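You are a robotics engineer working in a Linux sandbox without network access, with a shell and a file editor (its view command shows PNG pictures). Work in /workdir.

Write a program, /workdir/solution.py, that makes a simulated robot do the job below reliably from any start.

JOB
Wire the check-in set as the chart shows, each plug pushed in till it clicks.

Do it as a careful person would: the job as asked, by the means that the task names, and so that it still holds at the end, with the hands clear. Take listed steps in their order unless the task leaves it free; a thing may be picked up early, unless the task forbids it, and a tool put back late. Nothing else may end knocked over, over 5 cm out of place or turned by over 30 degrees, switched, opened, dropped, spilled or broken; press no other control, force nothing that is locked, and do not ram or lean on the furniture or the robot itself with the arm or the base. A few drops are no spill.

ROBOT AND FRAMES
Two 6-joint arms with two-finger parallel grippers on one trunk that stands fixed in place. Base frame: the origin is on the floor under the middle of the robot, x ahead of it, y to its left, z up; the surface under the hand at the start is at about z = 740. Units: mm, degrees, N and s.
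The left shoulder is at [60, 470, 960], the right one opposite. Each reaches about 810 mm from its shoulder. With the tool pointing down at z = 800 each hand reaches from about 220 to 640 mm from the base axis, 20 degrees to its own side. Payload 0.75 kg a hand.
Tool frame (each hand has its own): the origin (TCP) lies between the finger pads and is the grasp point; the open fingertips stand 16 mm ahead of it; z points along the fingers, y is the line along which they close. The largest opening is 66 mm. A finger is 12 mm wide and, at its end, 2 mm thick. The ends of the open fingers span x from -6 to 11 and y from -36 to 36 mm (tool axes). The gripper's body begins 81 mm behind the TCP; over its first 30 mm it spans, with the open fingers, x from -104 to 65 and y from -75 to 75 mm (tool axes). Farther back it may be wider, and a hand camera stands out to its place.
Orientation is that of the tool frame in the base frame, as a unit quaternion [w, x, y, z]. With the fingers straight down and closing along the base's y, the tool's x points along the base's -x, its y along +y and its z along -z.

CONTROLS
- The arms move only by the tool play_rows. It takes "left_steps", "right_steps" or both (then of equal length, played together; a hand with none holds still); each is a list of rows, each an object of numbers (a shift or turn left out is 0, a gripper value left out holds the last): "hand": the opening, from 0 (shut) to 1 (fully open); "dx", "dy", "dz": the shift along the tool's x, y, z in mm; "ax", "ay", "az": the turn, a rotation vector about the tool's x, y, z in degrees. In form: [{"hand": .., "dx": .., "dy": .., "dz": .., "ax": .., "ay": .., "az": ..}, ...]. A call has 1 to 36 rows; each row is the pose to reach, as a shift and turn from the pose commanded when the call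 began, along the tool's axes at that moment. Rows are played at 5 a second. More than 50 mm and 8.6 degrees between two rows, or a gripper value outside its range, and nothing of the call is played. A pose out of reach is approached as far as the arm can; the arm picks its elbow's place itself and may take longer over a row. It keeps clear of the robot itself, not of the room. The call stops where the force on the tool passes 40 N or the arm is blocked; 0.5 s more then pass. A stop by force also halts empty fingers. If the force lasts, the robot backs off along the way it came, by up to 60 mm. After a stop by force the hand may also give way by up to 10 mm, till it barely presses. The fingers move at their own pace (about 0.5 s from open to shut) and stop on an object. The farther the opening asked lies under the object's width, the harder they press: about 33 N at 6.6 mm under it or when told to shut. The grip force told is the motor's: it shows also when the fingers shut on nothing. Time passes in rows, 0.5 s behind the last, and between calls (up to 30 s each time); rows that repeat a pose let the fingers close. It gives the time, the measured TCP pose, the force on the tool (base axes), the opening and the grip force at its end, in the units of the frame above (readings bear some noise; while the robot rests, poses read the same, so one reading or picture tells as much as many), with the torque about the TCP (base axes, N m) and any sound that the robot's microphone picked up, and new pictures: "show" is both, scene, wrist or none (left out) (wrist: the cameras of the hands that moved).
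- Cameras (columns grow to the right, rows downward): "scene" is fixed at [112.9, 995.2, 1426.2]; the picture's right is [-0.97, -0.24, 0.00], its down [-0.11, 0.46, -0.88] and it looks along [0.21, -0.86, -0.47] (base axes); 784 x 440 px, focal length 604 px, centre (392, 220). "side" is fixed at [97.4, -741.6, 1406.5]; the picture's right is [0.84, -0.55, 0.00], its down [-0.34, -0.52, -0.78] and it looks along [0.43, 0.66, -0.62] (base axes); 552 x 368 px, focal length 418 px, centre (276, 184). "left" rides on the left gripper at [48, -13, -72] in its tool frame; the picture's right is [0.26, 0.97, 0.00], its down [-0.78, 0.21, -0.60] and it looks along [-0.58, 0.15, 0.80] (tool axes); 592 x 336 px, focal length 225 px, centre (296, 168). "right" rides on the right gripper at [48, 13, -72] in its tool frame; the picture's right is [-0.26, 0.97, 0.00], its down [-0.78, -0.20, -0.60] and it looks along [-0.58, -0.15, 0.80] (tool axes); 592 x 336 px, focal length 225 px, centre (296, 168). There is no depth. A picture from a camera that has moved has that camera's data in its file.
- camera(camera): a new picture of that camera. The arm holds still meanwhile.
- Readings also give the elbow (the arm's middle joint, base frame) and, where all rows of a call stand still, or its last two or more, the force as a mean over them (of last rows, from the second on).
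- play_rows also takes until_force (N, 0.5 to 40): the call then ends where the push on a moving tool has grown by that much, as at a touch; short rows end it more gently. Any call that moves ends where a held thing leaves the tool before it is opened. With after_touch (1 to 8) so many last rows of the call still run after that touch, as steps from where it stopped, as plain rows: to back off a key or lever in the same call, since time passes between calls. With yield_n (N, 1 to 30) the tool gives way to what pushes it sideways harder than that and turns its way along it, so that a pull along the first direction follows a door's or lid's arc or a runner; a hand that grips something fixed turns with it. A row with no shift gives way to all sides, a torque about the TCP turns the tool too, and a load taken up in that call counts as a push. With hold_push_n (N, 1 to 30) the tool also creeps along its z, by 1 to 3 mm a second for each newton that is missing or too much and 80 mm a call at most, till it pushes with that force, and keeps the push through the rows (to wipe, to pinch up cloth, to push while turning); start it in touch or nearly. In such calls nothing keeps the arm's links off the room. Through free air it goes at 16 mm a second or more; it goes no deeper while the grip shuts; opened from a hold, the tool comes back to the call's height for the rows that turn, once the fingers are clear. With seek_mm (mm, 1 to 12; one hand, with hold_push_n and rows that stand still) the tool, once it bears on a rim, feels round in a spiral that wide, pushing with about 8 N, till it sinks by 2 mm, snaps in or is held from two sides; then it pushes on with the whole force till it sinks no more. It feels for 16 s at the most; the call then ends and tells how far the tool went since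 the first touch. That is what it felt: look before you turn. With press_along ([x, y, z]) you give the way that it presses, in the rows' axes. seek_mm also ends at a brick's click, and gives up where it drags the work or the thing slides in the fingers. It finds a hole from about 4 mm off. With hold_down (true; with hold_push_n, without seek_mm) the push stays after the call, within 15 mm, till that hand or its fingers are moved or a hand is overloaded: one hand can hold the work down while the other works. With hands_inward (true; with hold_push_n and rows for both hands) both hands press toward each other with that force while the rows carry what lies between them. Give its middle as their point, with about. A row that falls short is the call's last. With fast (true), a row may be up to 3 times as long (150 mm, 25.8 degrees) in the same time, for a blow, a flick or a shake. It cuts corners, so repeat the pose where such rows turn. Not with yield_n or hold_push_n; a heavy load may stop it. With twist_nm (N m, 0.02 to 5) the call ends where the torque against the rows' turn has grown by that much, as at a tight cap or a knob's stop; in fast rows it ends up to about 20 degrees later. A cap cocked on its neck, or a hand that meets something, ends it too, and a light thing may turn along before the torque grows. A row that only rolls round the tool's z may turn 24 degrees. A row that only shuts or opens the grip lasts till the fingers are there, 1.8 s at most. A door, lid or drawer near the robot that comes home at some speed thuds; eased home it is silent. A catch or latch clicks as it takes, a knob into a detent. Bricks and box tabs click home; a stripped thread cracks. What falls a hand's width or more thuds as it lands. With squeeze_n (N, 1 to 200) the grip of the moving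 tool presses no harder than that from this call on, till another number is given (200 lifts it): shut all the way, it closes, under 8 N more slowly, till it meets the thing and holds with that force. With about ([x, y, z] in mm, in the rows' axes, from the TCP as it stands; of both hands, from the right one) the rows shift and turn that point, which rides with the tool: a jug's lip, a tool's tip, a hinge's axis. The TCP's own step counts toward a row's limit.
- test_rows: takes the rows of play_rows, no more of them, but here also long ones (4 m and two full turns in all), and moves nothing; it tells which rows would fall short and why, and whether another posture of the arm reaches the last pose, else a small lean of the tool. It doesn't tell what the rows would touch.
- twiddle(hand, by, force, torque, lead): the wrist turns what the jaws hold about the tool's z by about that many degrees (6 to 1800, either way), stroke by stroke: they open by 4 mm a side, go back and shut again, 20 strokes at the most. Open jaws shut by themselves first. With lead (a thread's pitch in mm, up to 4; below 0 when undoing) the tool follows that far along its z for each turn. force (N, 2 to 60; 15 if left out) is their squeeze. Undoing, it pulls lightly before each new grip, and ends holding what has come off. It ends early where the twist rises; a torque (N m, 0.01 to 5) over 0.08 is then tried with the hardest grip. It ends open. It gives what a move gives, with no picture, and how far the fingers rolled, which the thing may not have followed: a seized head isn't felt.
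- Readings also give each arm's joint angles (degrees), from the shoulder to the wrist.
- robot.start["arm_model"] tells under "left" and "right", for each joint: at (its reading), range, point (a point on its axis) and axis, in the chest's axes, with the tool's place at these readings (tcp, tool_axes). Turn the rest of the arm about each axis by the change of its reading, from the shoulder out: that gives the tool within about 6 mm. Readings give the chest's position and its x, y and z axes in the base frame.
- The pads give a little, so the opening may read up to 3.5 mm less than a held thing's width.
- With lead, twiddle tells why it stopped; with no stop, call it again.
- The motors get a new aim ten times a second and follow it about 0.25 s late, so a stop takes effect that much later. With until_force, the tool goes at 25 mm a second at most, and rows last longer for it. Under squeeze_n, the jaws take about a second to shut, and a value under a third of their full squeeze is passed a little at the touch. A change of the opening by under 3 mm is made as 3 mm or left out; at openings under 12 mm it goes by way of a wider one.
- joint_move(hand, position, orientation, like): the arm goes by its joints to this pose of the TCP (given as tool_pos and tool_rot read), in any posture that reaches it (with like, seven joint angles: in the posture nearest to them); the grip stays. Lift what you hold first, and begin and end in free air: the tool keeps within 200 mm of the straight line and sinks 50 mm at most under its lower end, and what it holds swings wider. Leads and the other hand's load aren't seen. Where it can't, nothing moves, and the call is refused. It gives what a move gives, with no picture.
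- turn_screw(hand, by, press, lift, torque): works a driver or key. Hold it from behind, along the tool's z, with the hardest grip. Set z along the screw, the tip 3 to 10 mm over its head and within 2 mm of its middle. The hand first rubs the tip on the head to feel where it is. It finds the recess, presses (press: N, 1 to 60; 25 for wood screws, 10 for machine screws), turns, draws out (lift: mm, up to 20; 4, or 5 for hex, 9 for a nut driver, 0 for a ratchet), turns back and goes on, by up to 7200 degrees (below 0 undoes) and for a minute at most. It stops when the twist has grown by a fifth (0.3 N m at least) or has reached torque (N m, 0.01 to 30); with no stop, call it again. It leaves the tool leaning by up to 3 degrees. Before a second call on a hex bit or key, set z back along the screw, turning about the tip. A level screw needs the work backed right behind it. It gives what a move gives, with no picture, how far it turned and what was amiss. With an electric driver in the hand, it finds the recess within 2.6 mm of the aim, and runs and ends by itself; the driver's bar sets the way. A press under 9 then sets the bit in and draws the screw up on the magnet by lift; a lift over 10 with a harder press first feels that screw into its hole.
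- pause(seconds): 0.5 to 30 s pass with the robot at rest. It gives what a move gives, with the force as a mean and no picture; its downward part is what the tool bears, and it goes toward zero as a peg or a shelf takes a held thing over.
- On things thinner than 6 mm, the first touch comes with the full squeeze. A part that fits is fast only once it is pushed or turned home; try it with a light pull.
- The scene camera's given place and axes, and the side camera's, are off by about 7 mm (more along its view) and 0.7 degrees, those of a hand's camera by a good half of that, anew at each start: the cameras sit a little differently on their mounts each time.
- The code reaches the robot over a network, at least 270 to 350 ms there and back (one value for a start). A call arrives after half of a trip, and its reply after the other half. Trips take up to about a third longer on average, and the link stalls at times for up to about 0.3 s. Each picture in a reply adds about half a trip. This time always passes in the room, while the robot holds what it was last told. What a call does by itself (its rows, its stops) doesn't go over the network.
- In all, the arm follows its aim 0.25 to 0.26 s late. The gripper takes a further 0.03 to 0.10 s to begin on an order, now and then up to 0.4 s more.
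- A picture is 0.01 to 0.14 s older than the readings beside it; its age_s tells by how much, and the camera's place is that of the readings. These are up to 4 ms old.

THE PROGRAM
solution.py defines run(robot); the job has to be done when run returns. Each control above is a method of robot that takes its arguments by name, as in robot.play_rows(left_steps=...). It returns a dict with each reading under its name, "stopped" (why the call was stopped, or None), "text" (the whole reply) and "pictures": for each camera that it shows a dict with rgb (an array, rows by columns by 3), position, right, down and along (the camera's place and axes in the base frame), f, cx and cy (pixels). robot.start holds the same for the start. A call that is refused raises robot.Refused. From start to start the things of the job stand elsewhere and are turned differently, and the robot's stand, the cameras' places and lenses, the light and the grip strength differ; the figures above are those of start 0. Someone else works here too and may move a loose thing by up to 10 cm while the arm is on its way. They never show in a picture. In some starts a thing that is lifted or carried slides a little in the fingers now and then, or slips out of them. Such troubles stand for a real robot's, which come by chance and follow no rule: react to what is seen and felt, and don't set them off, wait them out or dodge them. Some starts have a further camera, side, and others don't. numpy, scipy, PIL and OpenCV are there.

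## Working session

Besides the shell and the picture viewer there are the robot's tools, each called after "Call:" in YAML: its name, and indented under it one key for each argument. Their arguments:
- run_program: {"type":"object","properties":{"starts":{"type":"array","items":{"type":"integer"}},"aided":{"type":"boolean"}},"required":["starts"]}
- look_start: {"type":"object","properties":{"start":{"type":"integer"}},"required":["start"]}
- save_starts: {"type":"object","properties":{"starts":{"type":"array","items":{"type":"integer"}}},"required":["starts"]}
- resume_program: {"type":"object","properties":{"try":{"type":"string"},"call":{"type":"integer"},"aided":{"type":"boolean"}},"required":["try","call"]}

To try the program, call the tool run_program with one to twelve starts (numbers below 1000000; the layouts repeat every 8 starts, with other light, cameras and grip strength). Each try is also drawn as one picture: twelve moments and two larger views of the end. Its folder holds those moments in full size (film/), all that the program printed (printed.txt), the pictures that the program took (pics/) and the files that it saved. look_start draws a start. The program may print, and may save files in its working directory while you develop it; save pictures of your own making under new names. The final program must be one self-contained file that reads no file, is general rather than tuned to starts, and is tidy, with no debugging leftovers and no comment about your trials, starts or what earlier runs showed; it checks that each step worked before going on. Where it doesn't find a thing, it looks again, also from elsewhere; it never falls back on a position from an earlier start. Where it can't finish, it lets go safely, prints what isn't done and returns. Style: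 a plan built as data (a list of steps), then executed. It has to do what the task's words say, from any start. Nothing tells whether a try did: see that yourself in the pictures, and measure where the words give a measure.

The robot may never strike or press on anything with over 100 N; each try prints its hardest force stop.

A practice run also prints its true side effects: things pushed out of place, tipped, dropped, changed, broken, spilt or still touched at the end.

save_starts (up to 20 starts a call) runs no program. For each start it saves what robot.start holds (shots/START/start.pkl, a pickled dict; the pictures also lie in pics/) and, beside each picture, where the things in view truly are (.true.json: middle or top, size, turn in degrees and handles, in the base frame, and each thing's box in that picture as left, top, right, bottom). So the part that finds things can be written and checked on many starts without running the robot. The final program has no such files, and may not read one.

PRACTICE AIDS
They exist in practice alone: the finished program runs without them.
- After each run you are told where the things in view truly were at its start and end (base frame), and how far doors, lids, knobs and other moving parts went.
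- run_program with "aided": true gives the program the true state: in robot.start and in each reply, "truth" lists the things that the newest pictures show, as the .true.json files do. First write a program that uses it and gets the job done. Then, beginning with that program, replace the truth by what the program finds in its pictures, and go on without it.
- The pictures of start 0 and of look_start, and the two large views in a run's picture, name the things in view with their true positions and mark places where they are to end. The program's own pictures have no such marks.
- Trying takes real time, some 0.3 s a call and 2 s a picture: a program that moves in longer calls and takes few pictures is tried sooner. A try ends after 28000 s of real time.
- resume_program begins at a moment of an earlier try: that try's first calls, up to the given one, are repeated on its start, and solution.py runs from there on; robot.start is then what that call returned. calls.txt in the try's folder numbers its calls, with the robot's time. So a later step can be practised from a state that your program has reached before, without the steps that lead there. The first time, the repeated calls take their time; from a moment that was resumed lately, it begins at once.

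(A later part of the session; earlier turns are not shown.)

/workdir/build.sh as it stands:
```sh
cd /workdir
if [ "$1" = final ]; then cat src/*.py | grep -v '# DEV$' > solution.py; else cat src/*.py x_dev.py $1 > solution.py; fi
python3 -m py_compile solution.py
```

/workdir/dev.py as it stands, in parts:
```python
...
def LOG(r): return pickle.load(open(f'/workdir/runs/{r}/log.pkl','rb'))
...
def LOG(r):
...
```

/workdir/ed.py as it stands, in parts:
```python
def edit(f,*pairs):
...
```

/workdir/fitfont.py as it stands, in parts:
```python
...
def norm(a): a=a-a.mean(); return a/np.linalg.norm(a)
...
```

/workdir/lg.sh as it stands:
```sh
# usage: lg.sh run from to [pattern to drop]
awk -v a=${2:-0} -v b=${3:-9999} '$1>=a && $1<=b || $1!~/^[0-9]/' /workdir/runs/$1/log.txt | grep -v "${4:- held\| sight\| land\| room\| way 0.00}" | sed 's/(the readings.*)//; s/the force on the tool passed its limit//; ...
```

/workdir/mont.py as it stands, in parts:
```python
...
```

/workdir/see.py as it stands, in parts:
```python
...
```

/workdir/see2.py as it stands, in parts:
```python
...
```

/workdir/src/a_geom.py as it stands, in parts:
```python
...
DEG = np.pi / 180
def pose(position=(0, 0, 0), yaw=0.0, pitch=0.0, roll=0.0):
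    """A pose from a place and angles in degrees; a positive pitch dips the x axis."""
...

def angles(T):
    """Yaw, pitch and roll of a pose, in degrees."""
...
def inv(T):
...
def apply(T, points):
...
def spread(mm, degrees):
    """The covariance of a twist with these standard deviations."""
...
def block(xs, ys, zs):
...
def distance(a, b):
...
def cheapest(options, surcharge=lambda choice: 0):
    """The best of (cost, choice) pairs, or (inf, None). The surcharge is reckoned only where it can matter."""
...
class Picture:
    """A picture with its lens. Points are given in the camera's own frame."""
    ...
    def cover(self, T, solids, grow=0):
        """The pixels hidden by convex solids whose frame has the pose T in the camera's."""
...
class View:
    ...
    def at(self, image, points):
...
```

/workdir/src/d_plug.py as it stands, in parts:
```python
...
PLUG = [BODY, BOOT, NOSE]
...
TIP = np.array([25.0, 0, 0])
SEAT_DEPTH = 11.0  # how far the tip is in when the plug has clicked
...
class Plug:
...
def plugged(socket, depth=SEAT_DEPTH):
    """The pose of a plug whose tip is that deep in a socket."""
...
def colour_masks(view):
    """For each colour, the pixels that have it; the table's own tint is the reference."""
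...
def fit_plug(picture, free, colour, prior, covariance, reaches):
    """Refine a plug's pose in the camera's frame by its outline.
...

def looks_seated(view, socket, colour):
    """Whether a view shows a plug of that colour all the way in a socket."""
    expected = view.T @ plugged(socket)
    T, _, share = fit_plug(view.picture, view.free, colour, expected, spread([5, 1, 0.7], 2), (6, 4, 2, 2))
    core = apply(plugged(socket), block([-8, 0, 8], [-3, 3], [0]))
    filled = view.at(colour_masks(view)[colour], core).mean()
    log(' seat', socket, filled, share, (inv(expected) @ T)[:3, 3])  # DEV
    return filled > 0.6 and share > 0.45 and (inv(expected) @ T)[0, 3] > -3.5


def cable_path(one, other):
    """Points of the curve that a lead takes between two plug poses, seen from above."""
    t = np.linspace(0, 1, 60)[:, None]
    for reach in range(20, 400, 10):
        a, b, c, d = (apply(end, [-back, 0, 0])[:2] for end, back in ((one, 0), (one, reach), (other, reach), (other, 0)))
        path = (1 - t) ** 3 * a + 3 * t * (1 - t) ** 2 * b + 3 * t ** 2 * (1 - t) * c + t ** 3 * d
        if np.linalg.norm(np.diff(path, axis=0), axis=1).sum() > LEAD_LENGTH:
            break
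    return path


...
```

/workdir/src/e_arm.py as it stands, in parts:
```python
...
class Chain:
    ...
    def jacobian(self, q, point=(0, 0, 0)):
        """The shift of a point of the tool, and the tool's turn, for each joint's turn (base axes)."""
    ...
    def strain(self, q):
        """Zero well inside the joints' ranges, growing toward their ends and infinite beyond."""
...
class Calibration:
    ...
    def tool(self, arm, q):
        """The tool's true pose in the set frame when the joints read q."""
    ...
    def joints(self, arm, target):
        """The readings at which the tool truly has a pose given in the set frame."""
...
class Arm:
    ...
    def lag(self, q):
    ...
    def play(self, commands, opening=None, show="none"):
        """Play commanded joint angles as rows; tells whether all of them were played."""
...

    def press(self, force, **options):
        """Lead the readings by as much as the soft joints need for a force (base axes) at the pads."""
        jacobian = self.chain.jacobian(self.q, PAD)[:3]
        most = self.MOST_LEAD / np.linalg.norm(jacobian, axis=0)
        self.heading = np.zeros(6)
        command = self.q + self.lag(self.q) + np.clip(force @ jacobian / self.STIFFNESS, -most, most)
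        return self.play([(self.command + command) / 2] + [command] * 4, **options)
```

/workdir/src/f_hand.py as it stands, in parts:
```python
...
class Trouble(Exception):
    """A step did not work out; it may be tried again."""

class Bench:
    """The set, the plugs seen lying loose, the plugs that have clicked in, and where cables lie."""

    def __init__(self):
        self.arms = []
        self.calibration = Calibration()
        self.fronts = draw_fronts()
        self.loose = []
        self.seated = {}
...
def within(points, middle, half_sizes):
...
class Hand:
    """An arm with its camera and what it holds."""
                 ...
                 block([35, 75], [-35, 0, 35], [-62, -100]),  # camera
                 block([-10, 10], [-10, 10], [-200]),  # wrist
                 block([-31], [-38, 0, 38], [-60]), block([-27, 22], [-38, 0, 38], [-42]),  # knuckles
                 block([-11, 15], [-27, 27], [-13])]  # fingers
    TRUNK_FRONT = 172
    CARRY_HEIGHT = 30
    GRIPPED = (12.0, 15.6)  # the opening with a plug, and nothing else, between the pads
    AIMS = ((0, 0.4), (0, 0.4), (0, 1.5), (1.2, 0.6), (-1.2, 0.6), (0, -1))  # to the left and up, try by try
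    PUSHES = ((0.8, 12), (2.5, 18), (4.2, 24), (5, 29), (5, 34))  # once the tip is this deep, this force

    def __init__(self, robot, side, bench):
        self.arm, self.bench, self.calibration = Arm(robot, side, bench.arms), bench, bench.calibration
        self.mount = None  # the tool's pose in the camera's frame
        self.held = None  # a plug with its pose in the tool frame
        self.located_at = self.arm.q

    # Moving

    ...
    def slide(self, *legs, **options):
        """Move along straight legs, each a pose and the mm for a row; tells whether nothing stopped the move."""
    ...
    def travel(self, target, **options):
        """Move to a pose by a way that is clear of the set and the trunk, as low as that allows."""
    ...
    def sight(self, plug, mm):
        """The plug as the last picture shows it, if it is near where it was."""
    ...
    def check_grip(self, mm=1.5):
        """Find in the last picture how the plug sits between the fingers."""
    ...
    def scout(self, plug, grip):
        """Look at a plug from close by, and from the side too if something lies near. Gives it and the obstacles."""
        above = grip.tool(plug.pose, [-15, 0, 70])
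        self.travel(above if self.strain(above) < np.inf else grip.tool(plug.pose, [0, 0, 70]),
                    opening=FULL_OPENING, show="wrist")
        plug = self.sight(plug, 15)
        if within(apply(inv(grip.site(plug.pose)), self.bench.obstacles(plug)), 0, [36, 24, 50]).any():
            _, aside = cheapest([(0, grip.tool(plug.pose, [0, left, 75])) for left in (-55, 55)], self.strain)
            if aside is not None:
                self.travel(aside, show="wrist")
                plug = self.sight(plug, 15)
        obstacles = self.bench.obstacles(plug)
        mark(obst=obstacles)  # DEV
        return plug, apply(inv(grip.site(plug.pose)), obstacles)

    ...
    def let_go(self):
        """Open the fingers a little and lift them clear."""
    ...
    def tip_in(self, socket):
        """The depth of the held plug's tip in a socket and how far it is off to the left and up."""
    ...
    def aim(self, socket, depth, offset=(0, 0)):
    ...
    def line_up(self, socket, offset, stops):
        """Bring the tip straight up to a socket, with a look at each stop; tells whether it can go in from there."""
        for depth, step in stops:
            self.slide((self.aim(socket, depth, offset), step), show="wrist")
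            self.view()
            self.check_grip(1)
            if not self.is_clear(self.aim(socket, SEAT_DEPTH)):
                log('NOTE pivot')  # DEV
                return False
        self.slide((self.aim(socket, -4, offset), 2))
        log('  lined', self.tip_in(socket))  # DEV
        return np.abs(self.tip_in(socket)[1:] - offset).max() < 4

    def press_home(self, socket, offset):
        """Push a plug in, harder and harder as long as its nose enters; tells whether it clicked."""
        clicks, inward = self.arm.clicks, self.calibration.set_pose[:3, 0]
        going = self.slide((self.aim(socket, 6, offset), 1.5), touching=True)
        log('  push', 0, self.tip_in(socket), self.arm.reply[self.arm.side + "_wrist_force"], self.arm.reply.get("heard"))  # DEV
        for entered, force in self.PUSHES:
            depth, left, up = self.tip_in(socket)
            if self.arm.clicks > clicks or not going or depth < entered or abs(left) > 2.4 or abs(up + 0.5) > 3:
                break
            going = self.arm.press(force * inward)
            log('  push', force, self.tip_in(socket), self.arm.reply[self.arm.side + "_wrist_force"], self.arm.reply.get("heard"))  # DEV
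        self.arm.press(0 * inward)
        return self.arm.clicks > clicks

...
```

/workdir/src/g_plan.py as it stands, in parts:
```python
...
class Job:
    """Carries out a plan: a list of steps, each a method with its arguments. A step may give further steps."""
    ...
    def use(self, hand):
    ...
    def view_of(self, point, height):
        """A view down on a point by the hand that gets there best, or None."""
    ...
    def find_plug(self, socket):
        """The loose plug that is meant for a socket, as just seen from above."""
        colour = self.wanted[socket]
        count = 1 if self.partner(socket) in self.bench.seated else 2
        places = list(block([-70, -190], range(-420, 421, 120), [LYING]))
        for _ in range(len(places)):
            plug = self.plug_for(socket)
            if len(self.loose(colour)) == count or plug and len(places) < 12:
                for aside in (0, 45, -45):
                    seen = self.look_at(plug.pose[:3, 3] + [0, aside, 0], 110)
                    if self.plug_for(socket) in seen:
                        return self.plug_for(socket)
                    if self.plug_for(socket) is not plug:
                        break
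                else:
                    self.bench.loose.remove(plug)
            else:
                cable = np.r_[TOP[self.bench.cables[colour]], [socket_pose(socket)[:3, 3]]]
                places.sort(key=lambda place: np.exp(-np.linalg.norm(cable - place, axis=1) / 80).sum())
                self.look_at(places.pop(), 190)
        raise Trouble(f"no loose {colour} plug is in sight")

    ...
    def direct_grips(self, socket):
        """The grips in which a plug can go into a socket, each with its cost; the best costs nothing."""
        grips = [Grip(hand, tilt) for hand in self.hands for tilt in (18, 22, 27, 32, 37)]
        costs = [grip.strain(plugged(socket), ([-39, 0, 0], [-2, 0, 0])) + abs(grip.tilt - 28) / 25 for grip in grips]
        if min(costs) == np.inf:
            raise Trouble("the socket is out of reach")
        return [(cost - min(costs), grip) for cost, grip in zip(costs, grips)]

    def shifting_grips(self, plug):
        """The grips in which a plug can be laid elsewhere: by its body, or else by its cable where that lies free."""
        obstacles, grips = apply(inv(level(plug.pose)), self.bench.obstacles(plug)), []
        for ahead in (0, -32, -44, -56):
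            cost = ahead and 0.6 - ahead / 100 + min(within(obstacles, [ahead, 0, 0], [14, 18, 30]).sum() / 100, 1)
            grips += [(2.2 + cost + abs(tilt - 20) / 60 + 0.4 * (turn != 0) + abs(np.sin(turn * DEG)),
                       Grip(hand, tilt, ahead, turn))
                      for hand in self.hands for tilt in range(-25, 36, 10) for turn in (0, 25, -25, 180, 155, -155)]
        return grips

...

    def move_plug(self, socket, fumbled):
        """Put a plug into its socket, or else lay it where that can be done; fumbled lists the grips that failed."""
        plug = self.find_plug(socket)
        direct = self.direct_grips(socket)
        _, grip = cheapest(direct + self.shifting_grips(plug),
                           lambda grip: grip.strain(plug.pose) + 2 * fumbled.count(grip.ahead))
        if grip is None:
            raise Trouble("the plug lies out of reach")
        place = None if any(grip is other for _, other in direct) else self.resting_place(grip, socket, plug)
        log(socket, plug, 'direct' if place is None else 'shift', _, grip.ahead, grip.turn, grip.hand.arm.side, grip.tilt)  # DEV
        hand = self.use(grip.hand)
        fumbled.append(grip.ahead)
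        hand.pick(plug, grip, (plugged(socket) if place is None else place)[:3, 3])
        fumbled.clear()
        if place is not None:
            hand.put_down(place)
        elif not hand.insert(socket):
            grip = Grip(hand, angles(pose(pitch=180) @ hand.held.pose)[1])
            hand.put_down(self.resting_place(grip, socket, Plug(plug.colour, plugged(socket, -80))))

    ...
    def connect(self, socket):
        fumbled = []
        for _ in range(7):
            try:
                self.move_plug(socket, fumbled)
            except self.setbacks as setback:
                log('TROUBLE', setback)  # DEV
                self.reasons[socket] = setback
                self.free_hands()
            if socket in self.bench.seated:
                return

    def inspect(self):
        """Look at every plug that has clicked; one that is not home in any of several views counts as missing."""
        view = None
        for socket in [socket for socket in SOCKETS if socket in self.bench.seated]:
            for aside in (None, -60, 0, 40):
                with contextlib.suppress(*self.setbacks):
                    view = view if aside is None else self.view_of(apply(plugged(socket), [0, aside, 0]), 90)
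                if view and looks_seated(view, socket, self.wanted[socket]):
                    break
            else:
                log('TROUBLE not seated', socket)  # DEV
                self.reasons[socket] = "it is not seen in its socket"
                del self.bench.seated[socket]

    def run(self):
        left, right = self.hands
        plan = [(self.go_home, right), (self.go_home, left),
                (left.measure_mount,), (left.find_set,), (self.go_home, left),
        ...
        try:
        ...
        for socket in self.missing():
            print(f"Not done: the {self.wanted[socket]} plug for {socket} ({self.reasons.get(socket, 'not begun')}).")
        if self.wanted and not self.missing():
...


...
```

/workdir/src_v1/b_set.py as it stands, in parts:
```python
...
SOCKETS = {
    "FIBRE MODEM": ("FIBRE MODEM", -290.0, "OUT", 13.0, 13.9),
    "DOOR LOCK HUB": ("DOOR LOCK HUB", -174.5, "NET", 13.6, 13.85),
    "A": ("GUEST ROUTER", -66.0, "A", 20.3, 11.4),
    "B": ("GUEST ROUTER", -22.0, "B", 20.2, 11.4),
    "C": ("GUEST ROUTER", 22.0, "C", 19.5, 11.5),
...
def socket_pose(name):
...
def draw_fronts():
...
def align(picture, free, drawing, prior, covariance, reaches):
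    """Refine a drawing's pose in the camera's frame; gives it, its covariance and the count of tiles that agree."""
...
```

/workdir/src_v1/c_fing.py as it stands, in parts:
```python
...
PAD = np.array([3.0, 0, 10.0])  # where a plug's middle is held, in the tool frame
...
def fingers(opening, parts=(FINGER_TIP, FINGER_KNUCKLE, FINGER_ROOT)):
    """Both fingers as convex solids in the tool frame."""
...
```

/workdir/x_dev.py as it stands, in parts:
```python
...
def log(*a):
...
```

```bash
cd /workdir && cat > t16.py <<'E'
from dev import *
np.set_printoptions(precision=1)
for r in sys.argv[1:]:
  L=LOG(r); fr=draw_fronts()
  for i,(n,k,o) in enumerate(L):
    if k.get('held') is None or 'tool' not in k: continue
    P=k['tool']@k['held']; s=min(SOCKETS,key=lambda s:distance(plugged(s),P)); P=inv(socket_pose(s))@P
    if apply(P,TIP)[0]<2: continue
    h=k['h']; pic=Picture(o['pictures'][h]); free=~pic.cover(k['mount'],fingers(o[h+'_opening'])+[apply(k['held'],p) for p in PLUG],3)
    T,u,t=align(pic,free,fr,k['mount']@inv(k['tool']),spread(3,2),(8,3,2)); Q=inv(socket_pose(s))@inv(T)@k['mount']@k['held']
    print(i,s[:5],apply(P,TIP),'seen',apply(Q,TIP),angles(Q),np.array(o[h+'_wrist_force']))
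E
python3 t16.py 014_start4 014_start7; python3 see.py 014_start4 z 36 46 286 296
```

```text
46 FIBRE [7.4 0.1 0.5] seen [7.8 0.  0.4] [-0.2  1.7 -0.6] [ 20.3  -2.5 -10.5]
196 A [6.5 0.1 0.5] seen [6.6 0.  0.4] [-1.4  4.2 -0.9] [ 24.8 -14.2 -13.9]
206 A [5.4 0.2 0.8] seen [5.5 0.2 0.7] [-0.8  3.9 -0.6] [ 30.4 -20.6 -15.3]
211 A [4.6 0.3 0.7] seen [4.6 0.3 0.7] [-0.3  4.  -0.4] [ 28.2 -18.5 -13.5]
216 A [4.1 0.5 0.7] seen [4.1 0.5 0.8] [-0.4  3.3 -0.5] [ 23.7 -13.4 -12.8]
265 A [ 9.4 -0.2  0.6] seen [ 9.5 -0.1  0.5] [-2.7  2.  -1. ] [ 2.9 -1.5  0.2]
296 NOISE [ 8.4 -0.1 -0. ] seen [8.3 0.  0. ] [1.7 2.4 0.9] [-4.9 -6.4 -2.6]
306 NOISE [ 7.8 -0.3 -0. ] seen [ 7.8 -0.3  0. ] [0.6 3.1 0.6] [-1.8 -3.6 -2.7]
327 NOISE [ 7.8 -0.7  0.2] seen [ 7.9 -0.6  0.2] [1.4 2.8 0.5] [ 1.  -3.1 -2.8]
362 NOISE [ 7.7 -0.  -0. ] seen [ 7.8 -0.   0. ] [1.3 3.1 0.9] [-4.5 -4.8 -2.9]
464 D [ 6.  -0.5  0.4] seen [ 4.8 -0.6  0.7] [1.5 1.9 0.8] [ -5.8 -10.6  -1.3]
500 D [ 7.2 -0.4  0.4] seen [ 6.9 -0.5  0.5] [2.  1.4 0.8] [ 0.4 -2.6 -4.5]
510 D [ 6.4 -0.7  0.4] seen [ 6.4 -0.7  0.4] [1.2 3.  0.1] [-0.5 -2.7 -3.4]
569 D [ 3.8 -0.8  0.5] seen [ 3.8 -0.8  0.5] [1.2 4.1 0.4] [21.2 21.3 -9.4]
618 D [ 7.1 -1.   0.4] seen [ 7.1 -1.   0.4] [1.6 2.5 0.6] [-4.7 -9.9  0.3]
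670 D [ 3.1 -0.7  0.6] seen [ 3.1 -0.8  0.6] [1.9 4.3 0.7] [-10.4 -14.5   1.7]
98 A [7.  0.1 0.7] seen [7.1 0.1 0.6] [-2.   0.8 -0.8] [-3.5  5.4 -2.8]
108 A [6.5 0.3 0.7] seen [6.5 0.4 0.7] [-0.7  0.6 -1.1] [-5.   9.6 -1. ]
118 A [5.9 0.3 0.7] seen [6.  0.3 0.7] [-1.4  0.8 -0.8] [ 2.8 -0.7 -2.8]
```

View /workdir/v/a.png

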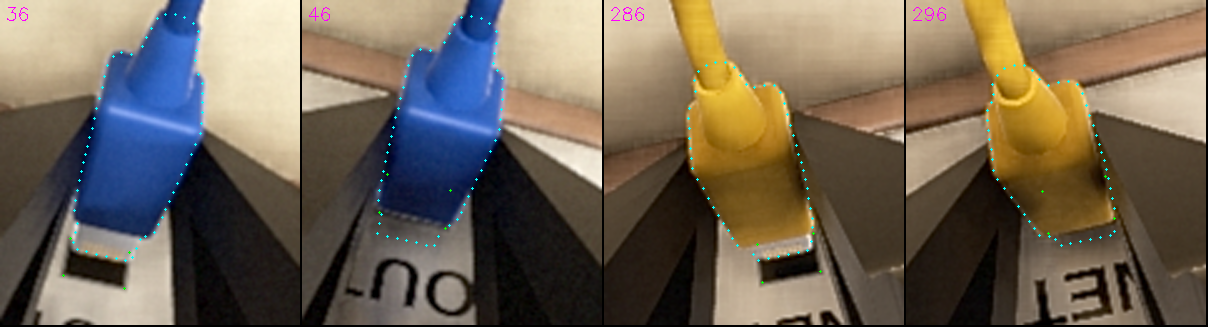

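```bash
cd /workdir && cat > x_e2.py <<'E'

def spring(arm,force):
    J=arm.chain.jacobian(arm.q,PAD)[:3]; most=arm.MOST_LEAD/np.linalg.norm(J,axis=0)
    return np.clip(force@J/arm.STIFFNESS,-most,most)
CNT=[0]
def insert(self,socket):
    arm=self.arm; h=arm.side; R=self.calibration.set_pose[:3,:3]
    self.travel(self.aim(socket, -26, (0, self.CARRY_HEIGHT - 6)))
    def rep(tag): log(tag,self.tip_in(socket),'F',np.array(arm.reply[h+'_wrist_force'])@R,arm.reply.get('heard'),'S' if arm.reply['stopped'] else '')
    def shove(F,lat,dither):
        d=self.tip_in(socket)[0]
        a,b=(self.calibration.joints(arm,self.aim(socket,d+k*np.sign(F),(0,-0.3))) for k in (-4,2))
        arm.heading=np.clip((b-a)/(0.1*DEG),-1,1)
        cs=[b+arm.lag(b)+spring(arm,R@(np.r_[F,lat]+dither*np.array([0,y,z]))) for y,z in ([(0,0),(0,-1),(.6,-.5),(.6,.5),(0,1),(-.6,.5),(-.6,-.5),(0,-1),(0,0),(0,0)] if dither else [(0,0)]*4)]
        return arm.play([(arm.command+cs[0])/2]+cs)
    CNT[0]+=1
    for cyc in range(3):
        v=(cyc+CNT[0])%3
        for k in range(3):
            if not self.line_up(socket,(0,0.4),[(-20,8),(-10,3)]): return False
            self.slide((self.aim(socket, 7,(0,0.4)), 1.5),touching=True); rep('V%d in'%v)
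            if self.tip_in(socket)[0]>1.5: break
        lat=np.zeros(2); c=arm.clicks
        for F in (6,12,18,24,30,36):
            ok=shove(F,lat,4*(v==2)); rep('V%d %d'%(v,F))
            t=self.tip_in(socket); e=t[1:]-[0,-0.3]
            if v: lat-=np.clip(e,-1.5,1.5)*[1.5,2.5]
            if arm.clicks>c or not ok: break
        arm.press(np.zeros(3))
        if cyc==2: break
        lat=np.zeros(2)
        for F in (0.1,6,12,18,24,30):
            ok=shove(-F,lat,4*(v==2)); rep('P%d %d'%(v,F))
            t=self.tip_in(socket); e=t[1:]-[0,-0.3]; lat-=np.clip(e,-1.5,1.5)*[1.5,2.5]
            if t[0]<3 or not ok: break
        if t[0]>3: arm.press(np.zeros(3)); break
    self.bench.seated[socket] = self.held.colour
    self.let_go(); return True
Hand.insert=insert
Job.plan_round=lambda self:[(self.connect,s) for s in ('B','A','NOISE METER','CARD WRITER','D','FIBRE MODEM') if s not in self.bench.seated]
E
sh build.sh x_e2.py; cat > ex.py <<'E'
import sys,glob,re
for r in sorted(glob.glob('runs/'+sys.argv[1])):
    print('\n==',r); last=''
    for l in open(r+'/log.txt'):
        w=re.sub(r'[\[\],]',' ',l).split()
        if 'direct' in w: print('\n'+w[0],w[1][:4],w[-2][0]+w[-1],end='')
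        elif len(w)>5 and re.fullmatch('[VP][0-9]',w[1]):
            if w[1]!=last: print('\n  '+w[1],end='')
            last=w[1]
            print(' %s:%s(%s,%s)'%tuple(w[2:6]) if w[1][0]=='V' else ' '+w[3],end='*' if 'snap' in w else '');print(end='S' if w[-1]=='S' else '')
E
```

```text
(no output)
```

Call:
run_program:
  starts: [4,7]
  aided: true

```text
start 4: the program ran to its end; ended at 796 s after 323 calls; force stops 1, the hardest at 40 N; side effects: none; picture: runs/015_start4/film.png
truly, at the start (base frame, mm): blue lead middle [330.0, 158.0, 743.0]; blue plug middle [478.0, 177.0, 745.0], turned -98.0 degrees; blue plug middle [411.0, 48.0, 745.0], turned -118.0 degrees; red lead middle [281.0, 249.0, 742.0]; red plug middle [348.0, 347.0, 745.0], turned -51.0 degrees; red plug middle [369.0, 340.0, 745.0], turned -27.0 degrees; yellow lead middle [293.0, -164.0, 741.0]; yellow plug middle [410.0, -101.0, 745.0], turned -82.0 degrees; yellow plug middle [423.0, -191.0, 745.0], turned -82.0 degrees; green lead middle [349.0, 58.0, 741.0]; green plug middle [459.0, 141.0, 745.0], turned -73.0 degrees; green plug middle [478.0, 44.0, 745.0], turned -74.0 degrees
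truly, at the end (base frame, mm): blue lead middle [411.0, 218.0, 759.0]; blue plug middle [503.0, 363.0, 781.0], turned -84.0 degrees; blue plug middle [529.0, 97.0, 780.0], turned -86.0 degrees; red lead middle [318.0, 230.0, 742.0]; red plug middle [348.0, 347.0, 745.0], turned -36.0 degrees; red plug middle [373.0, 341.0, 745.0], turned -6.0 degrees; yellow lead middle [427.0, 10.0, 759.0]; yellow plug middle [526.0, 139.0, 780.0], turned -82.0 degrees; yellow plug middle [550.0, -99.0, 780.0], turned -87.0 degrees; green lead middle [438.0, -112.0, 759.0]; green plug middle [540.0, 8.0, 780.0], turned -84.0 degrees; green plug middle [562.0, -214.0, 780.0], turned -86.0 degrees
45 STOP stopped in row 4 (left hand): the force on the tool passed its limit at 40 N (the readings
50 HEARD pop
61 HEARD pop
80 HEARD thud
80 STOP stopped in row 7 (right hand): the held thing left the tool; the commanded pose is now the
80 TROUBLE the arm was stopped on its way
Not done: the red plug for DOOR LOCK HUB (not begun).
Not done: the red plug for C (not begun).

start 7: the program ran to its end; ended at 914 s after 350 calls; force stops 1, the hardest at 40 N; side effects: none; picture: runs/015_start7/film.png
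truly, at the start (base frame, mm): blue lead middle [281.0, 70.0, 736.0]; blue plug middle [411.0, 29.0, 739.0], turned -127.0 degrees; blue plug middle [348.0, -43.0, 740.0], turned -127.0 degrees; red lead middle [343.0, 215.0, 735.0]; red plug middle [475.0, 211.0, 739.0], turned -112.0 degrees; red plug middle [442.0, 127.0, 739.0], turned -112.0 degrees; yellow lead middle [268.0, -287.0, 735.0]; yellow plug middle [396.0, -252.0, 739.0], turned -95.0 degrees; yellow plug middle [388.0, -342.0, 739.0], turned -95.0 degrees; green lead middle [335.0, -56.0, 735.0]; green plug middle [468.0, -60.0, 739.0], turned -112.0 degrees; green plug middle [434.0, -144.0, 739.0], turned -112.0 degrees
truly, at the end (base frame, mm): blue lead middle [425.0, 104.0, 753.0]; blue plug middle [544.0, 226.0, 775.0], turned -96.0 degrees; blue plug middle [516.0, -40.0, 774.0], turned -97.0 degrees; red lead middle [343.0, 215.0, 735.0]; red plug middle [475.0, 211.0, 739.0], turned -112.0 degrees; red plug middle [442.0, 127.0, 739.0], turned -112.0 degrees; yellow lead middle [398.0, -105.0, 753.0]; yellow plug middle [521.0, 3.0, 774.0], turned -95.0 degrees; yellow plug middle [496.0, -236.0, 774.0], turned -97.0 degrees; green lead middle [383.0, -224.0, 752.0]; green plug middle [507.0, -128.0, 774.0], turned -95.0 degrees; green plug middle [484.0, -350.0, 774.0], turned -98.0 degrees
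64 HEARD pop
80 HEARD pop
154 HEARD pop
166 HEARD pop
173 STOP stopped in row 4 (left hand): the force on the tool passed its limit at 40 N (the readings
197 HEARD pop
Not done: the red plug for DOOR LOCK HUB (not begun).
Not done: the red plug for C (not begun).
```

```bash
cd /workdir && python3 ex.py '015_*'
```

```text
== runs/015_start4

27 B l27
  V1 in:1.8(-0.6,-0.5) 6:8.1(0.7,-0.7) 12:10.4(0.4,-1.) 18:11.3(0.6,-0.7)*S
  P1 11.2 11.1 8.7 -57.
  V2 in:3.2(-0.4,-1.1) 6:7.8(0.1,-1.3) 12:11.6(-0.1,-1.7)*
  P2 11. 10.3 7.3 -55.4
  V0 in:3.5(-0.1,-0.8) 6:6.5(-0.1,-1.) 12:8.1(-0.1,-1.1) 18:11.7(0.,-1.5)*
96 A l27
  V2 in:0.7(-2.9,-1.3) in:2.1(-0.4,-0.3) 6:5.4(0.1,-0.3) 12:7.3(0.1,-0.3) 18:9.5(-0.1,-0.2) 24:11.8(-0.2,-0.9)*
  P2 11. 10.8 10.6 -43.2
  V0 in:0.7(-1.1,0.3) in:1.8(-0.4,-0.3) 6:4.9(0.1,-0.3) 12:6.2(0.1,-0.5) 18:6.6(-0.,-0.7) 24:11.3(0.2,-0.5)*
  P0 10.8 10.8 10.6 6.8 -54.3
  V1 in:1.9(-0.5,0.4) 6:5.(0.,0.6) 12:8.2(-0.,0.4) 18:11.2(-0.1,0.3)*
151 NOIS r27
  V0 in:5.4(0.3,0.4) 6:7.2(0.4,0.5) 12:11.1(0.2,0.4)*
  P0 11. 10.9 7.3 -33.2
  V1 in:3.6(0.1,-0.5) 6:5.8(-0.2,-0.2) 12:8.2(-0.6,-0.3) 18:12.7(-0.6,-0.2)*
  P1 12.5 12.4 9.3 -33.6
  V2 in:3.8(0.3,-0.4) 6:7.2(0.2,-0.1) 12:11.6(-0.4,-0.2)*
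192 CARD r37
  V1 in:5.1(-0.2,-0.3) 6:7.1(-0.3,-0.) 12:9.6(-0.1,0.) 18:11.8(-0.3,-0.)*
  P1 11.6 11.4 9.7 -12.4
  V2 in:5.1(0.2,0.1) 6:7.6(-0.2,0.1) 12:11.3(-0.2,0.4)*
  P2 10.4 8.2 -6.6
  V0 in:5.2(0.3,0.1) 6:6.7(0.4,0.2) 12:8.7(0.,0.1) 18:11.8(-0.1,0.4)*
236 D r37
  V2 in:3.5(0.2,-0.1) 6:6.2(-0.1,-0.2) 12:11.1(-0.4,0.1)*
  P2 10.8 8.7 -33.8
  V0 in:2.8(0.6,-0.1) 6:5.6(0.2,0.) 12:8.8(0.1,0.1) 18:11.4(0.3,0.2)*
  P0 11.2 11. 8.3 -48.6
  V1 in:2.6(0.5,-0.5) 6:6.4(0.3,-0.2) 12:9.1(0.3,0.3) 18:11.2(-0.,0.1)*
281 FIBR l32
  V0 in:4.4(-0.3,-0.4) 6:5.7(-0.5,-0.4) 12:6.4(-0.5,-0.7) 18:9.4(-0.3,-0.5) 24:11.5(-0.4,-0.5)*
  P0 11.3 11.2 9.1 -6.5
  V1 in:5.(-0.2,0.) 6:6.3(-0.5,-0.) 12:7.6(-0.6,-0.1) 18:10.4(-0.2,0.1)*
  P1 10.2 9.1 8.7 -9.2
  V2 in:4.9(-0.4,-0.2) 6:7.5(-0.3,-0.3) 12:11.4(-0.1,-0.3)*
== runs/015_start7

32 B r27
  V1 in:1.4(0.9,-0.7) in:1.(0.6,-1.3) in:1.5(0.8,-0.4) 6:5.4(0.,-0.3) 12:7.2(-0.1,-0.2) 18:11.7(-0.3,-0.2)*
  P1 11.8 11.7 11.5 7.3 -61.3
  V2 in:1.5(0.8,-0.8) in:2.4(0.4,-0.4) 6:6.1(-0.3,-0.3) 12:8.3(-0.1,-0.5) 18:11.9(-0.,-0.4)*
  P2 11.8 11.8 7.2 -57.
  V0 in:2.8(0.3,-1.) 6:5.6(-0.1,-0.7) 12:7.6(-0.3,-1.1) 18:11.2(-0.7,-0.6)*
132 A l27
  V2 in:1.5(-0.7,0.1) 6:5.7(0.5,-0.2) 12:11.3(0.9,-0.5)*
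  P2 11.1 10.9 -27.2
  V0 in:2.6(-0.1,0.3) 6:6.9(0.2,0.2) 12:7.4(0.5,0.2) 18:11.1(1.4,0.1)*
  P0 11.1 11.1 7.4 -54.5
  V1 in:2.7(0.3,-0.4) 6:6.4(0.9,-0.1) 12:9.1(0.9,-0.1) 18:11.5(0.7,-0.1)*S
178 NOIS r27
  V0 in:3.1(0.6,-0.3) 6:5.8(0.6,-0.2) 12:8.9(0.2,0.) 18:11.4(-0.3,0.2)*
  P0 11.4 10.9 8.3 -23.6
  V1 in:5.1(0.2,0.3) 6:6.8(0.4,0.1) 12:9.3(0.,0.2) 18:11.6(-0.2,-0.2)*
  P1 11.4 11.4 8.4 -22.2
  V2 in:2.8(0.5,-0.) 6:5.9(0.2,0.3) 12:8.3(0.,-0.1) 18:11.6(-0.2,-0.1)*
220 CARD r18
  V1 in:1.8(1.8,-0.4) 6:1.9(1.7,-0.6) 12:1.9(1.7,-0.6) 18:2.(1.5,-0.6) 24:2.3(0.9,-0.7) 30:2.4(0.6,-0.7) 36:2.5(0.8,-1.3)S
  P1 -0.9
  V2 in:4.1(-0.1,-0.5) 6:7.(-0.3,-0.4) 12:10.6(-0.4,-0.3) 18:12.7(-0.3,-0.6)*
  P2 12. 12. 6.9 -20.3
  V0 in:4.4(-0.3,-0.6) 6:5.8(-0.3,-0.4) 12:7.6(-0.5,-0.6) 18:11.8(-0.6,-0.3)*
262 D r27
  V2 in:0.(3.7,-1.8) in:2.2(0.3,-0.2) 6:4.8(-0.3,-0.4) 12:6.9(-0.4,-0.3) 18:10.9(-0.5,-0.4)*
  P2 10.6 8.8 -26.4
  V0 in:2.4(-0.1,-0.1) 6:4.8(-0.2,0.2) 12:6.2(-0.2,0.) 18:10.5(-0.5,0.4)*
  P0 10.5 10.3 7.6 -46.9
  V1 in:2.1(0.2,-0.4) 6:4.7(-0.2,-0.2) 12:5.8(-0.5,-0.4) 18:10.4(-0.5,-0.3)*
308 FIBR l27
  V0 in:3.9(-0.4,-0.9) 6:6.3(0.1,-0.6) 12:9.2(0.2,-0.9) 18:12.2(0.3,-0.8)*
  P0 12. 11.9 8.4 -14.3
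  V1 in:4.7(-0.3,-1.2) 6:6.1(-0.,-1.2) 12:8.1(0.1,-0.9) 18:11.7(0.4,-1.)*
  P1 11.8 11.5 8. -13.
  V2 in:4.4(-0.1,-0.8) 6:6.7(-0.3,-0.6) 12:8.7(0.1,-0.7) 18:12.4(0.4,-0.9)*
```

```bash
cd /workdir && sh lg.sh 014_start4 89 141 'xxx' | cut -c1-100; grep -h ' land' runs/015_*/log.txt | cut -d']' -f2 | tr -s ' ' | tr '\n' ' '; python3 see2.py 014_start4 100 102 131 132
```

```text
89 FIBRE MODEM blue[-131.9 -2.4 -34.9][-67 0 6] direct 0.00 0 0 left 18
90 sight blue[-132.1 -2.5 -35. ][-66 1 0] 2.00
91 sight blue[-132. -2.5 -35.2][-67 0 4] 2.00
91 way 0.06 [-5. 0. 0.] 582
91 room ((0.21285714285714286), -2, 7, 0.7)
95 sight blue[-131.7 -2.5 -35.7][-66 0 2] 2.00
96 sight blue[-131.5 -2.6 -35.9][-66 0 2] 2.00
97 land [ 2.4 -0.4 11.6] [ 1.3 0. 11.3]
98 opening 13.90
98 held [ 2.1 0.1 12.1] [-0. 18.6 0.2] 1.00 1 13.90
101 held [ 2.5 0.2 11.5] [-0.2 13.1 -0. ] 0.85 1 13.90
102 held [4.4 0.4 8.7] [ 0.3 -6.8 0.7] 0.91 24 13.90
102 NOTE pivot
103 rest 0.20 [-100. 340. -34.5] 50.00
113 FIBRE MODEM blue[-94.8 343.3 -34.3][59 4 -4] direct 0.00 0 0 left 18
114 sight blue[-95.9 344.6 -32.6][57 6 2] 1.86
114 way 0.00 [0. 0. 0.] 852
114 room ((0.21285714285714286), -2, 7, 0.7)
116 sight blue[-95.2 344.8 -32.6][55 9 -7] 2.00
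117 land [ 1.1 -0.4 10.8] [ 1.3 0. 11.3]
118 opening 13.90
118 held [ 1.1 0.1 10.3] [-0.4 29.4 -0.1] 0.98 1 13.90
121 held [1.9 0.2 8.6] [-0.6 25.8 -0.1] 0.98 1 13.90
122 held [ 4.9 -0.3 2.5] [-0.8 7.9 1.2] 0.80 24 14.10
122 NOTE pivot
123 rest 0.15 [-85. 280. -34.5] 50.00
131 FIBRE MODEM blue[-73.4 275.7 -34.3][45 -3 1] direct 0.00 0 0 left 18
132 TROUBLE the plug is not where it was
136 FIBRE MODEM blue[-73.4 275.7 -34.3][45 -2 0] direct 2.00 0 0 left 18
137 TROUBLE the plug is not where it was
141 rest 0.10 [-85. 280. -34.5] 50.00
141 FIBRE MODEM blue[-79.5 279. -19.9][50 -2 -1] shift 3.20 -32 0 left 15
cpu 185
 [ 1.5 0. 11.5  [ 1.2 0. 11.2  [ 1.2 0. 11.2  [ 1.5 0. 11.5  [ 1.5 0. 11.5  [ 1.8 0. 11.8  [ 1.8 0. 11.8  [ 1.7 0. 11.7  [ 1.5 0. 11.5  [ 1.2 0. 11.2  [ 1.2 0. 11.2  [ 1.2 0. 11.2  [ 1.5 0. 11.5  [ 1.5 0. 11.5  [ 1.3 0. 11.3  [ 1.5 0. 11.5  [ 1.5 0. 11.5 
```

View /workdir/v/a.png

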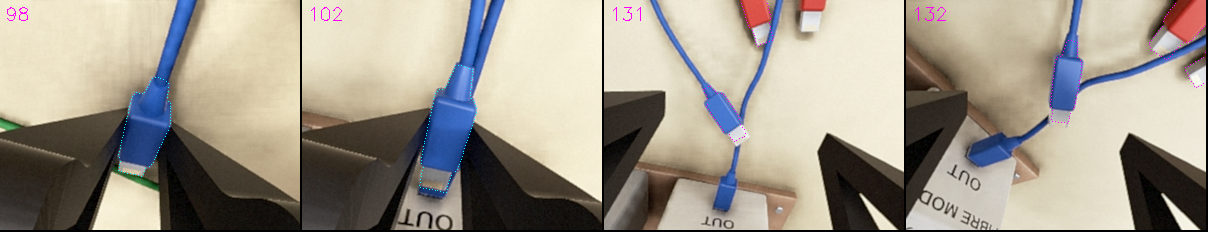

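```bash
cd /workdir && cat > /tmp/e.py <<'E'
import sys; sys.path.insert(0,'/workdir')
from ed import edit
edit('d_plug.py',('def looks_seated(','def cable_path','''def depth_in(view, socket, colour):
    """How deep a view shows a plug of that colour to sit in a socket; zero if there is none."""
    mask, fits = colour_masks(view)[colour], [(0, 0)]
    for depth, dip in ((SEAT_DEPTH, 0), (4, -5)):
        expected = view.T @ plugged(socket, depth) @ pose(TIP, pitch=dip) @ pose(-TIP)
        T, _, share = fit_plug(view.picture, view.free, colour, expected, spread([5, 1, 0.7], 2), (6, 4, 2, 2))
        place = inv(view.T) @ T
        if share > 0.55 and view.at(mask, apply(place, block([-8, 0, 8], [-3, 3], [0]))).mean() > 0.6:
            fits.append((share + 0.01 * dip, apply(place, TIP)[0]))
    log(' seat', socket, np.array(fits[1:]).ravel())  # DEV
    return max(fits)[1]


'''))
edit('e_arm.py',('    def press(self, force, **options):',None,'''    def press(self, before, q, forces):
        """Head for q as if coming from before, leading by what the soft joints need for each force at the pads."""
        jacobian = self.chain.jacobian(q, PAD)[:3]
        most = self.MOST_LEAD / np.linalg.norm(jacobian, axis=0)
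        self.heading = np.clip((q - before) / (0.1 * DEG), -1, 1)
        commands = q + self.lag(q) + np.clip(forces @ jacobian / self.STIFFNESS, -most, most)
        self.play([(self.command + commands[0]) / 2, *commands])

    def relax(self):
        self.press(self.q, self.q, np.zeros((3, 3)))


'''))
edit('f_hand.py',
("    PUSHES = ((0.8, 12), (2.5, 18), (4.2, 24), (5, 29), (5, 34))  # once the tip is this deep, this force\n",
"    PUSHES = ((0.8, 6), (4, 12), (5.2, 18), (5.5, 24), (6, 30), (6, 36))  # once the tip is this deep, this force\n"
"    WIGGLE = np.array([[0] * 10, [0, 0, 2.4, 2.4, 0, -2.4, -2.4, 0, 0, 0], [0, -4, -2, 2, 4, 2, -2, -4, 0, 0]]).T  # N\n"),
('''        plug = self.sight(plug, 15)
        if within(''','''        plug = self.sight(plug, 30)
        if grip.strain(plug.pose) == np.inf:
            raise Trouble("the plug is not where it was")
        if within('''),
('''        return np.abs(self.tip_in(socket)[1:] - offset).max() < 4
''','''        return np.abs(self.tip_in(socket)[1:] - offset).max() < 5
'''),
('    def press_home(',None,'''    def shove(self, socket, force):
        """Push or pull along a socket's axis, with a slight wiggle that keeps the plug from wedging."""
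        depths = self.tip_in(socket)[0] + np.sign(force) * np.array([-4, 2])
        before, q = (self.calibration.joints(self.arm, self.aim(socket, depth, (0, -0.3))) for depth in depths)
        self.arm.press(before, q, (self.WIGGLE + [force, 0, 0]) @ self.calibration.set_pose[:3, :3].T)
        log('  push', force, self.tip_in(socket), self.arm.reply[self.arm.side + "_wrist_force"], self.arm.reply.get("heard"))  # DEV

    def press_home(self, socket):
        """Push harder and harder as long as the nose enters; tells whether the plug is home."""
        clicks = self.arm.clicks
        for entered, force in self.PUSHES:
            depth, left, up = self.tip_in(socket)
            if self.arm.clicks > clicks or depth < entered or abs(left) > 2.4 or abs(up + 0.5) > 3:
                break
            self.shove(socket, force)
        self.arm.relax()
        if self.arm.clicks > clicks:
            return True
        if self.tip_in(socket)[0] > 6:
            self.arm.grip(0, show="wrist")
            self.check_grip()
        return self.tip_in(socket)[0] > SEAT_DEPTH - 0.5  # it had clicked before

    def take_in_socket(self, plug, grip):
        """Grip a plug where it sits in a socket."""
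        self.travel(grip.tool(plug.pose, [-15, 0, 40]), opening=26, show="wrist")
        self.view()
        self.slide((grip.tool(plug.pose, [-5, 0, 17]), 8), show="wrist")
        self.view()
        self.slide((grip.tool(plug.pose, [-3, 0, 0]), 3), touching=True)
        self.held = Plug(plug.colour, inv(self.tool) @ plug.pose)
        self.arm.grip(0, show="wrist")
        self.check_grip(2)

    def insert(self, socket, entered=False):
        """Put the held plug into a socket and let go, or else draw it back; tells whether it went home."""
        above, stops = (0, self.CARRY_HEIGHT - 6), [(-20, 8), (-10, 3)]
        if not entered:
            self.travel(self.aim(socket, -26, above))
        for offset in self.AIMS:
            if not entered:
                if not self.line_up(socket, offset, stops):
                    break
                self.slide((self.aim(socket, 7, offset), 1.5), touching=True)
            if self.press_home(socket):
                self.bench.seated[socket] = self.held.colour
                self.let_go()
                return True
            for force in (-3, -9, -15, -21):
                if self.tip_in(socket)[0] > 5:
                    self.shove(socket, force)
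            self.slide((self.aim(socket, -17), 4), touching=True)
            entered, stops = False, [(-9, 3)]
        self.slide((self.aim(socket, -26), 5), (self.aim(socket, -26, above), 10), touching=True)
        return False


'''))
edit('g_plan.py',
("grips += [(2.2 + cost","grips += [(3.5 + cost"),
("2 * fumbled.count","2.8 * fumbled.count"),
('''    def move_plug(self, socket, fumbled):
''','''    def finish_plug(self, socket):
        """Press home a plug that was left sitting in its socket, if there is one."""
        view = self.view_of(plugged(socket)[:3, 3], 90)
        depth = view and depth_in(view, socket, self.wanted[socket])
        if depth:
            _, grip = cheapest(self.direct_grips(socket))
            self.use(grip.hand).take_in_socket(Plug(self.wanted[socket], plugged(socket, depth)), grip)
            if not grip.hand.insert(socket, entered=True):
                raise Trouble("the plug won't go home")

    def move_plug(self, socket, fumbled):
'''),
('''            try:
                self.move_plug(socket, fumbled)
''','''            try:
                if socket in self.reasons:
                    self.finish_plug(socket)
                if socket not in self.bench.seated:
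                    self.move_plug(socket, fumbled)
'''),
('''            if socket in self.bench.seated:
                return
''','''            if socket in self.bench.seated or isinstance(self.reasons.get(socket), Impasse):
                return
'''),
('''        plug = self.find_plug(socket)
        direct =''','''        self.reasons.pop(socket, None)
        plug = self.find_plug(socket)
        direct ='''),
("self.reasons.get(socket, 'not begun')","self.reasons.get(socket, 'it has not clicked in')"),
('raise Trouble(f"no loose','raise Impasse(f"no loose'),
('raise Trouble("the plug lies out','raise Impasse("the plug lies out'),
('raise Trouble("the socket is out','raise Impasse("the socket is out'),
("looks_seated(view, socket, self.wanted[socket]):","depth_in(view, socket, self.wanted[socket]) > SEAT_DEPTH - 2:"))
edit('f_hand.py',('class Bench:','''class Impasse(Trouble):
    """A step can't work out as things lie now."""


class Bench:'''))
E
python3 /tmp/e.py && sh build.sh; cat > sm.sh <<'E'
# summary of runs matching glob
for r in /workdir/runs/$1; do echo "== $(basename $r)"; grep -h 'order\|direct\|shift\|TROUBLE\|NOTE\|left the tool\|Error' $r/log.txt | grep -v 'order 0 ' | sed "s/np.float64//g; s/FIBRE //g; s/DOOR LOCK //g; s/NOISE //g; s/CARD //g; s/\.[0-9]* / /g; s/\.[0-9]*\]/]/g; s/[',]//g; s/  */ /g; s/\[ /[/g; s/ -3[45] *\]/]/; s/direct 0 0 0/d/; s/stopped in row.*hand)://" | cut -c1-75; done
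E
```

```text
(no output)
```

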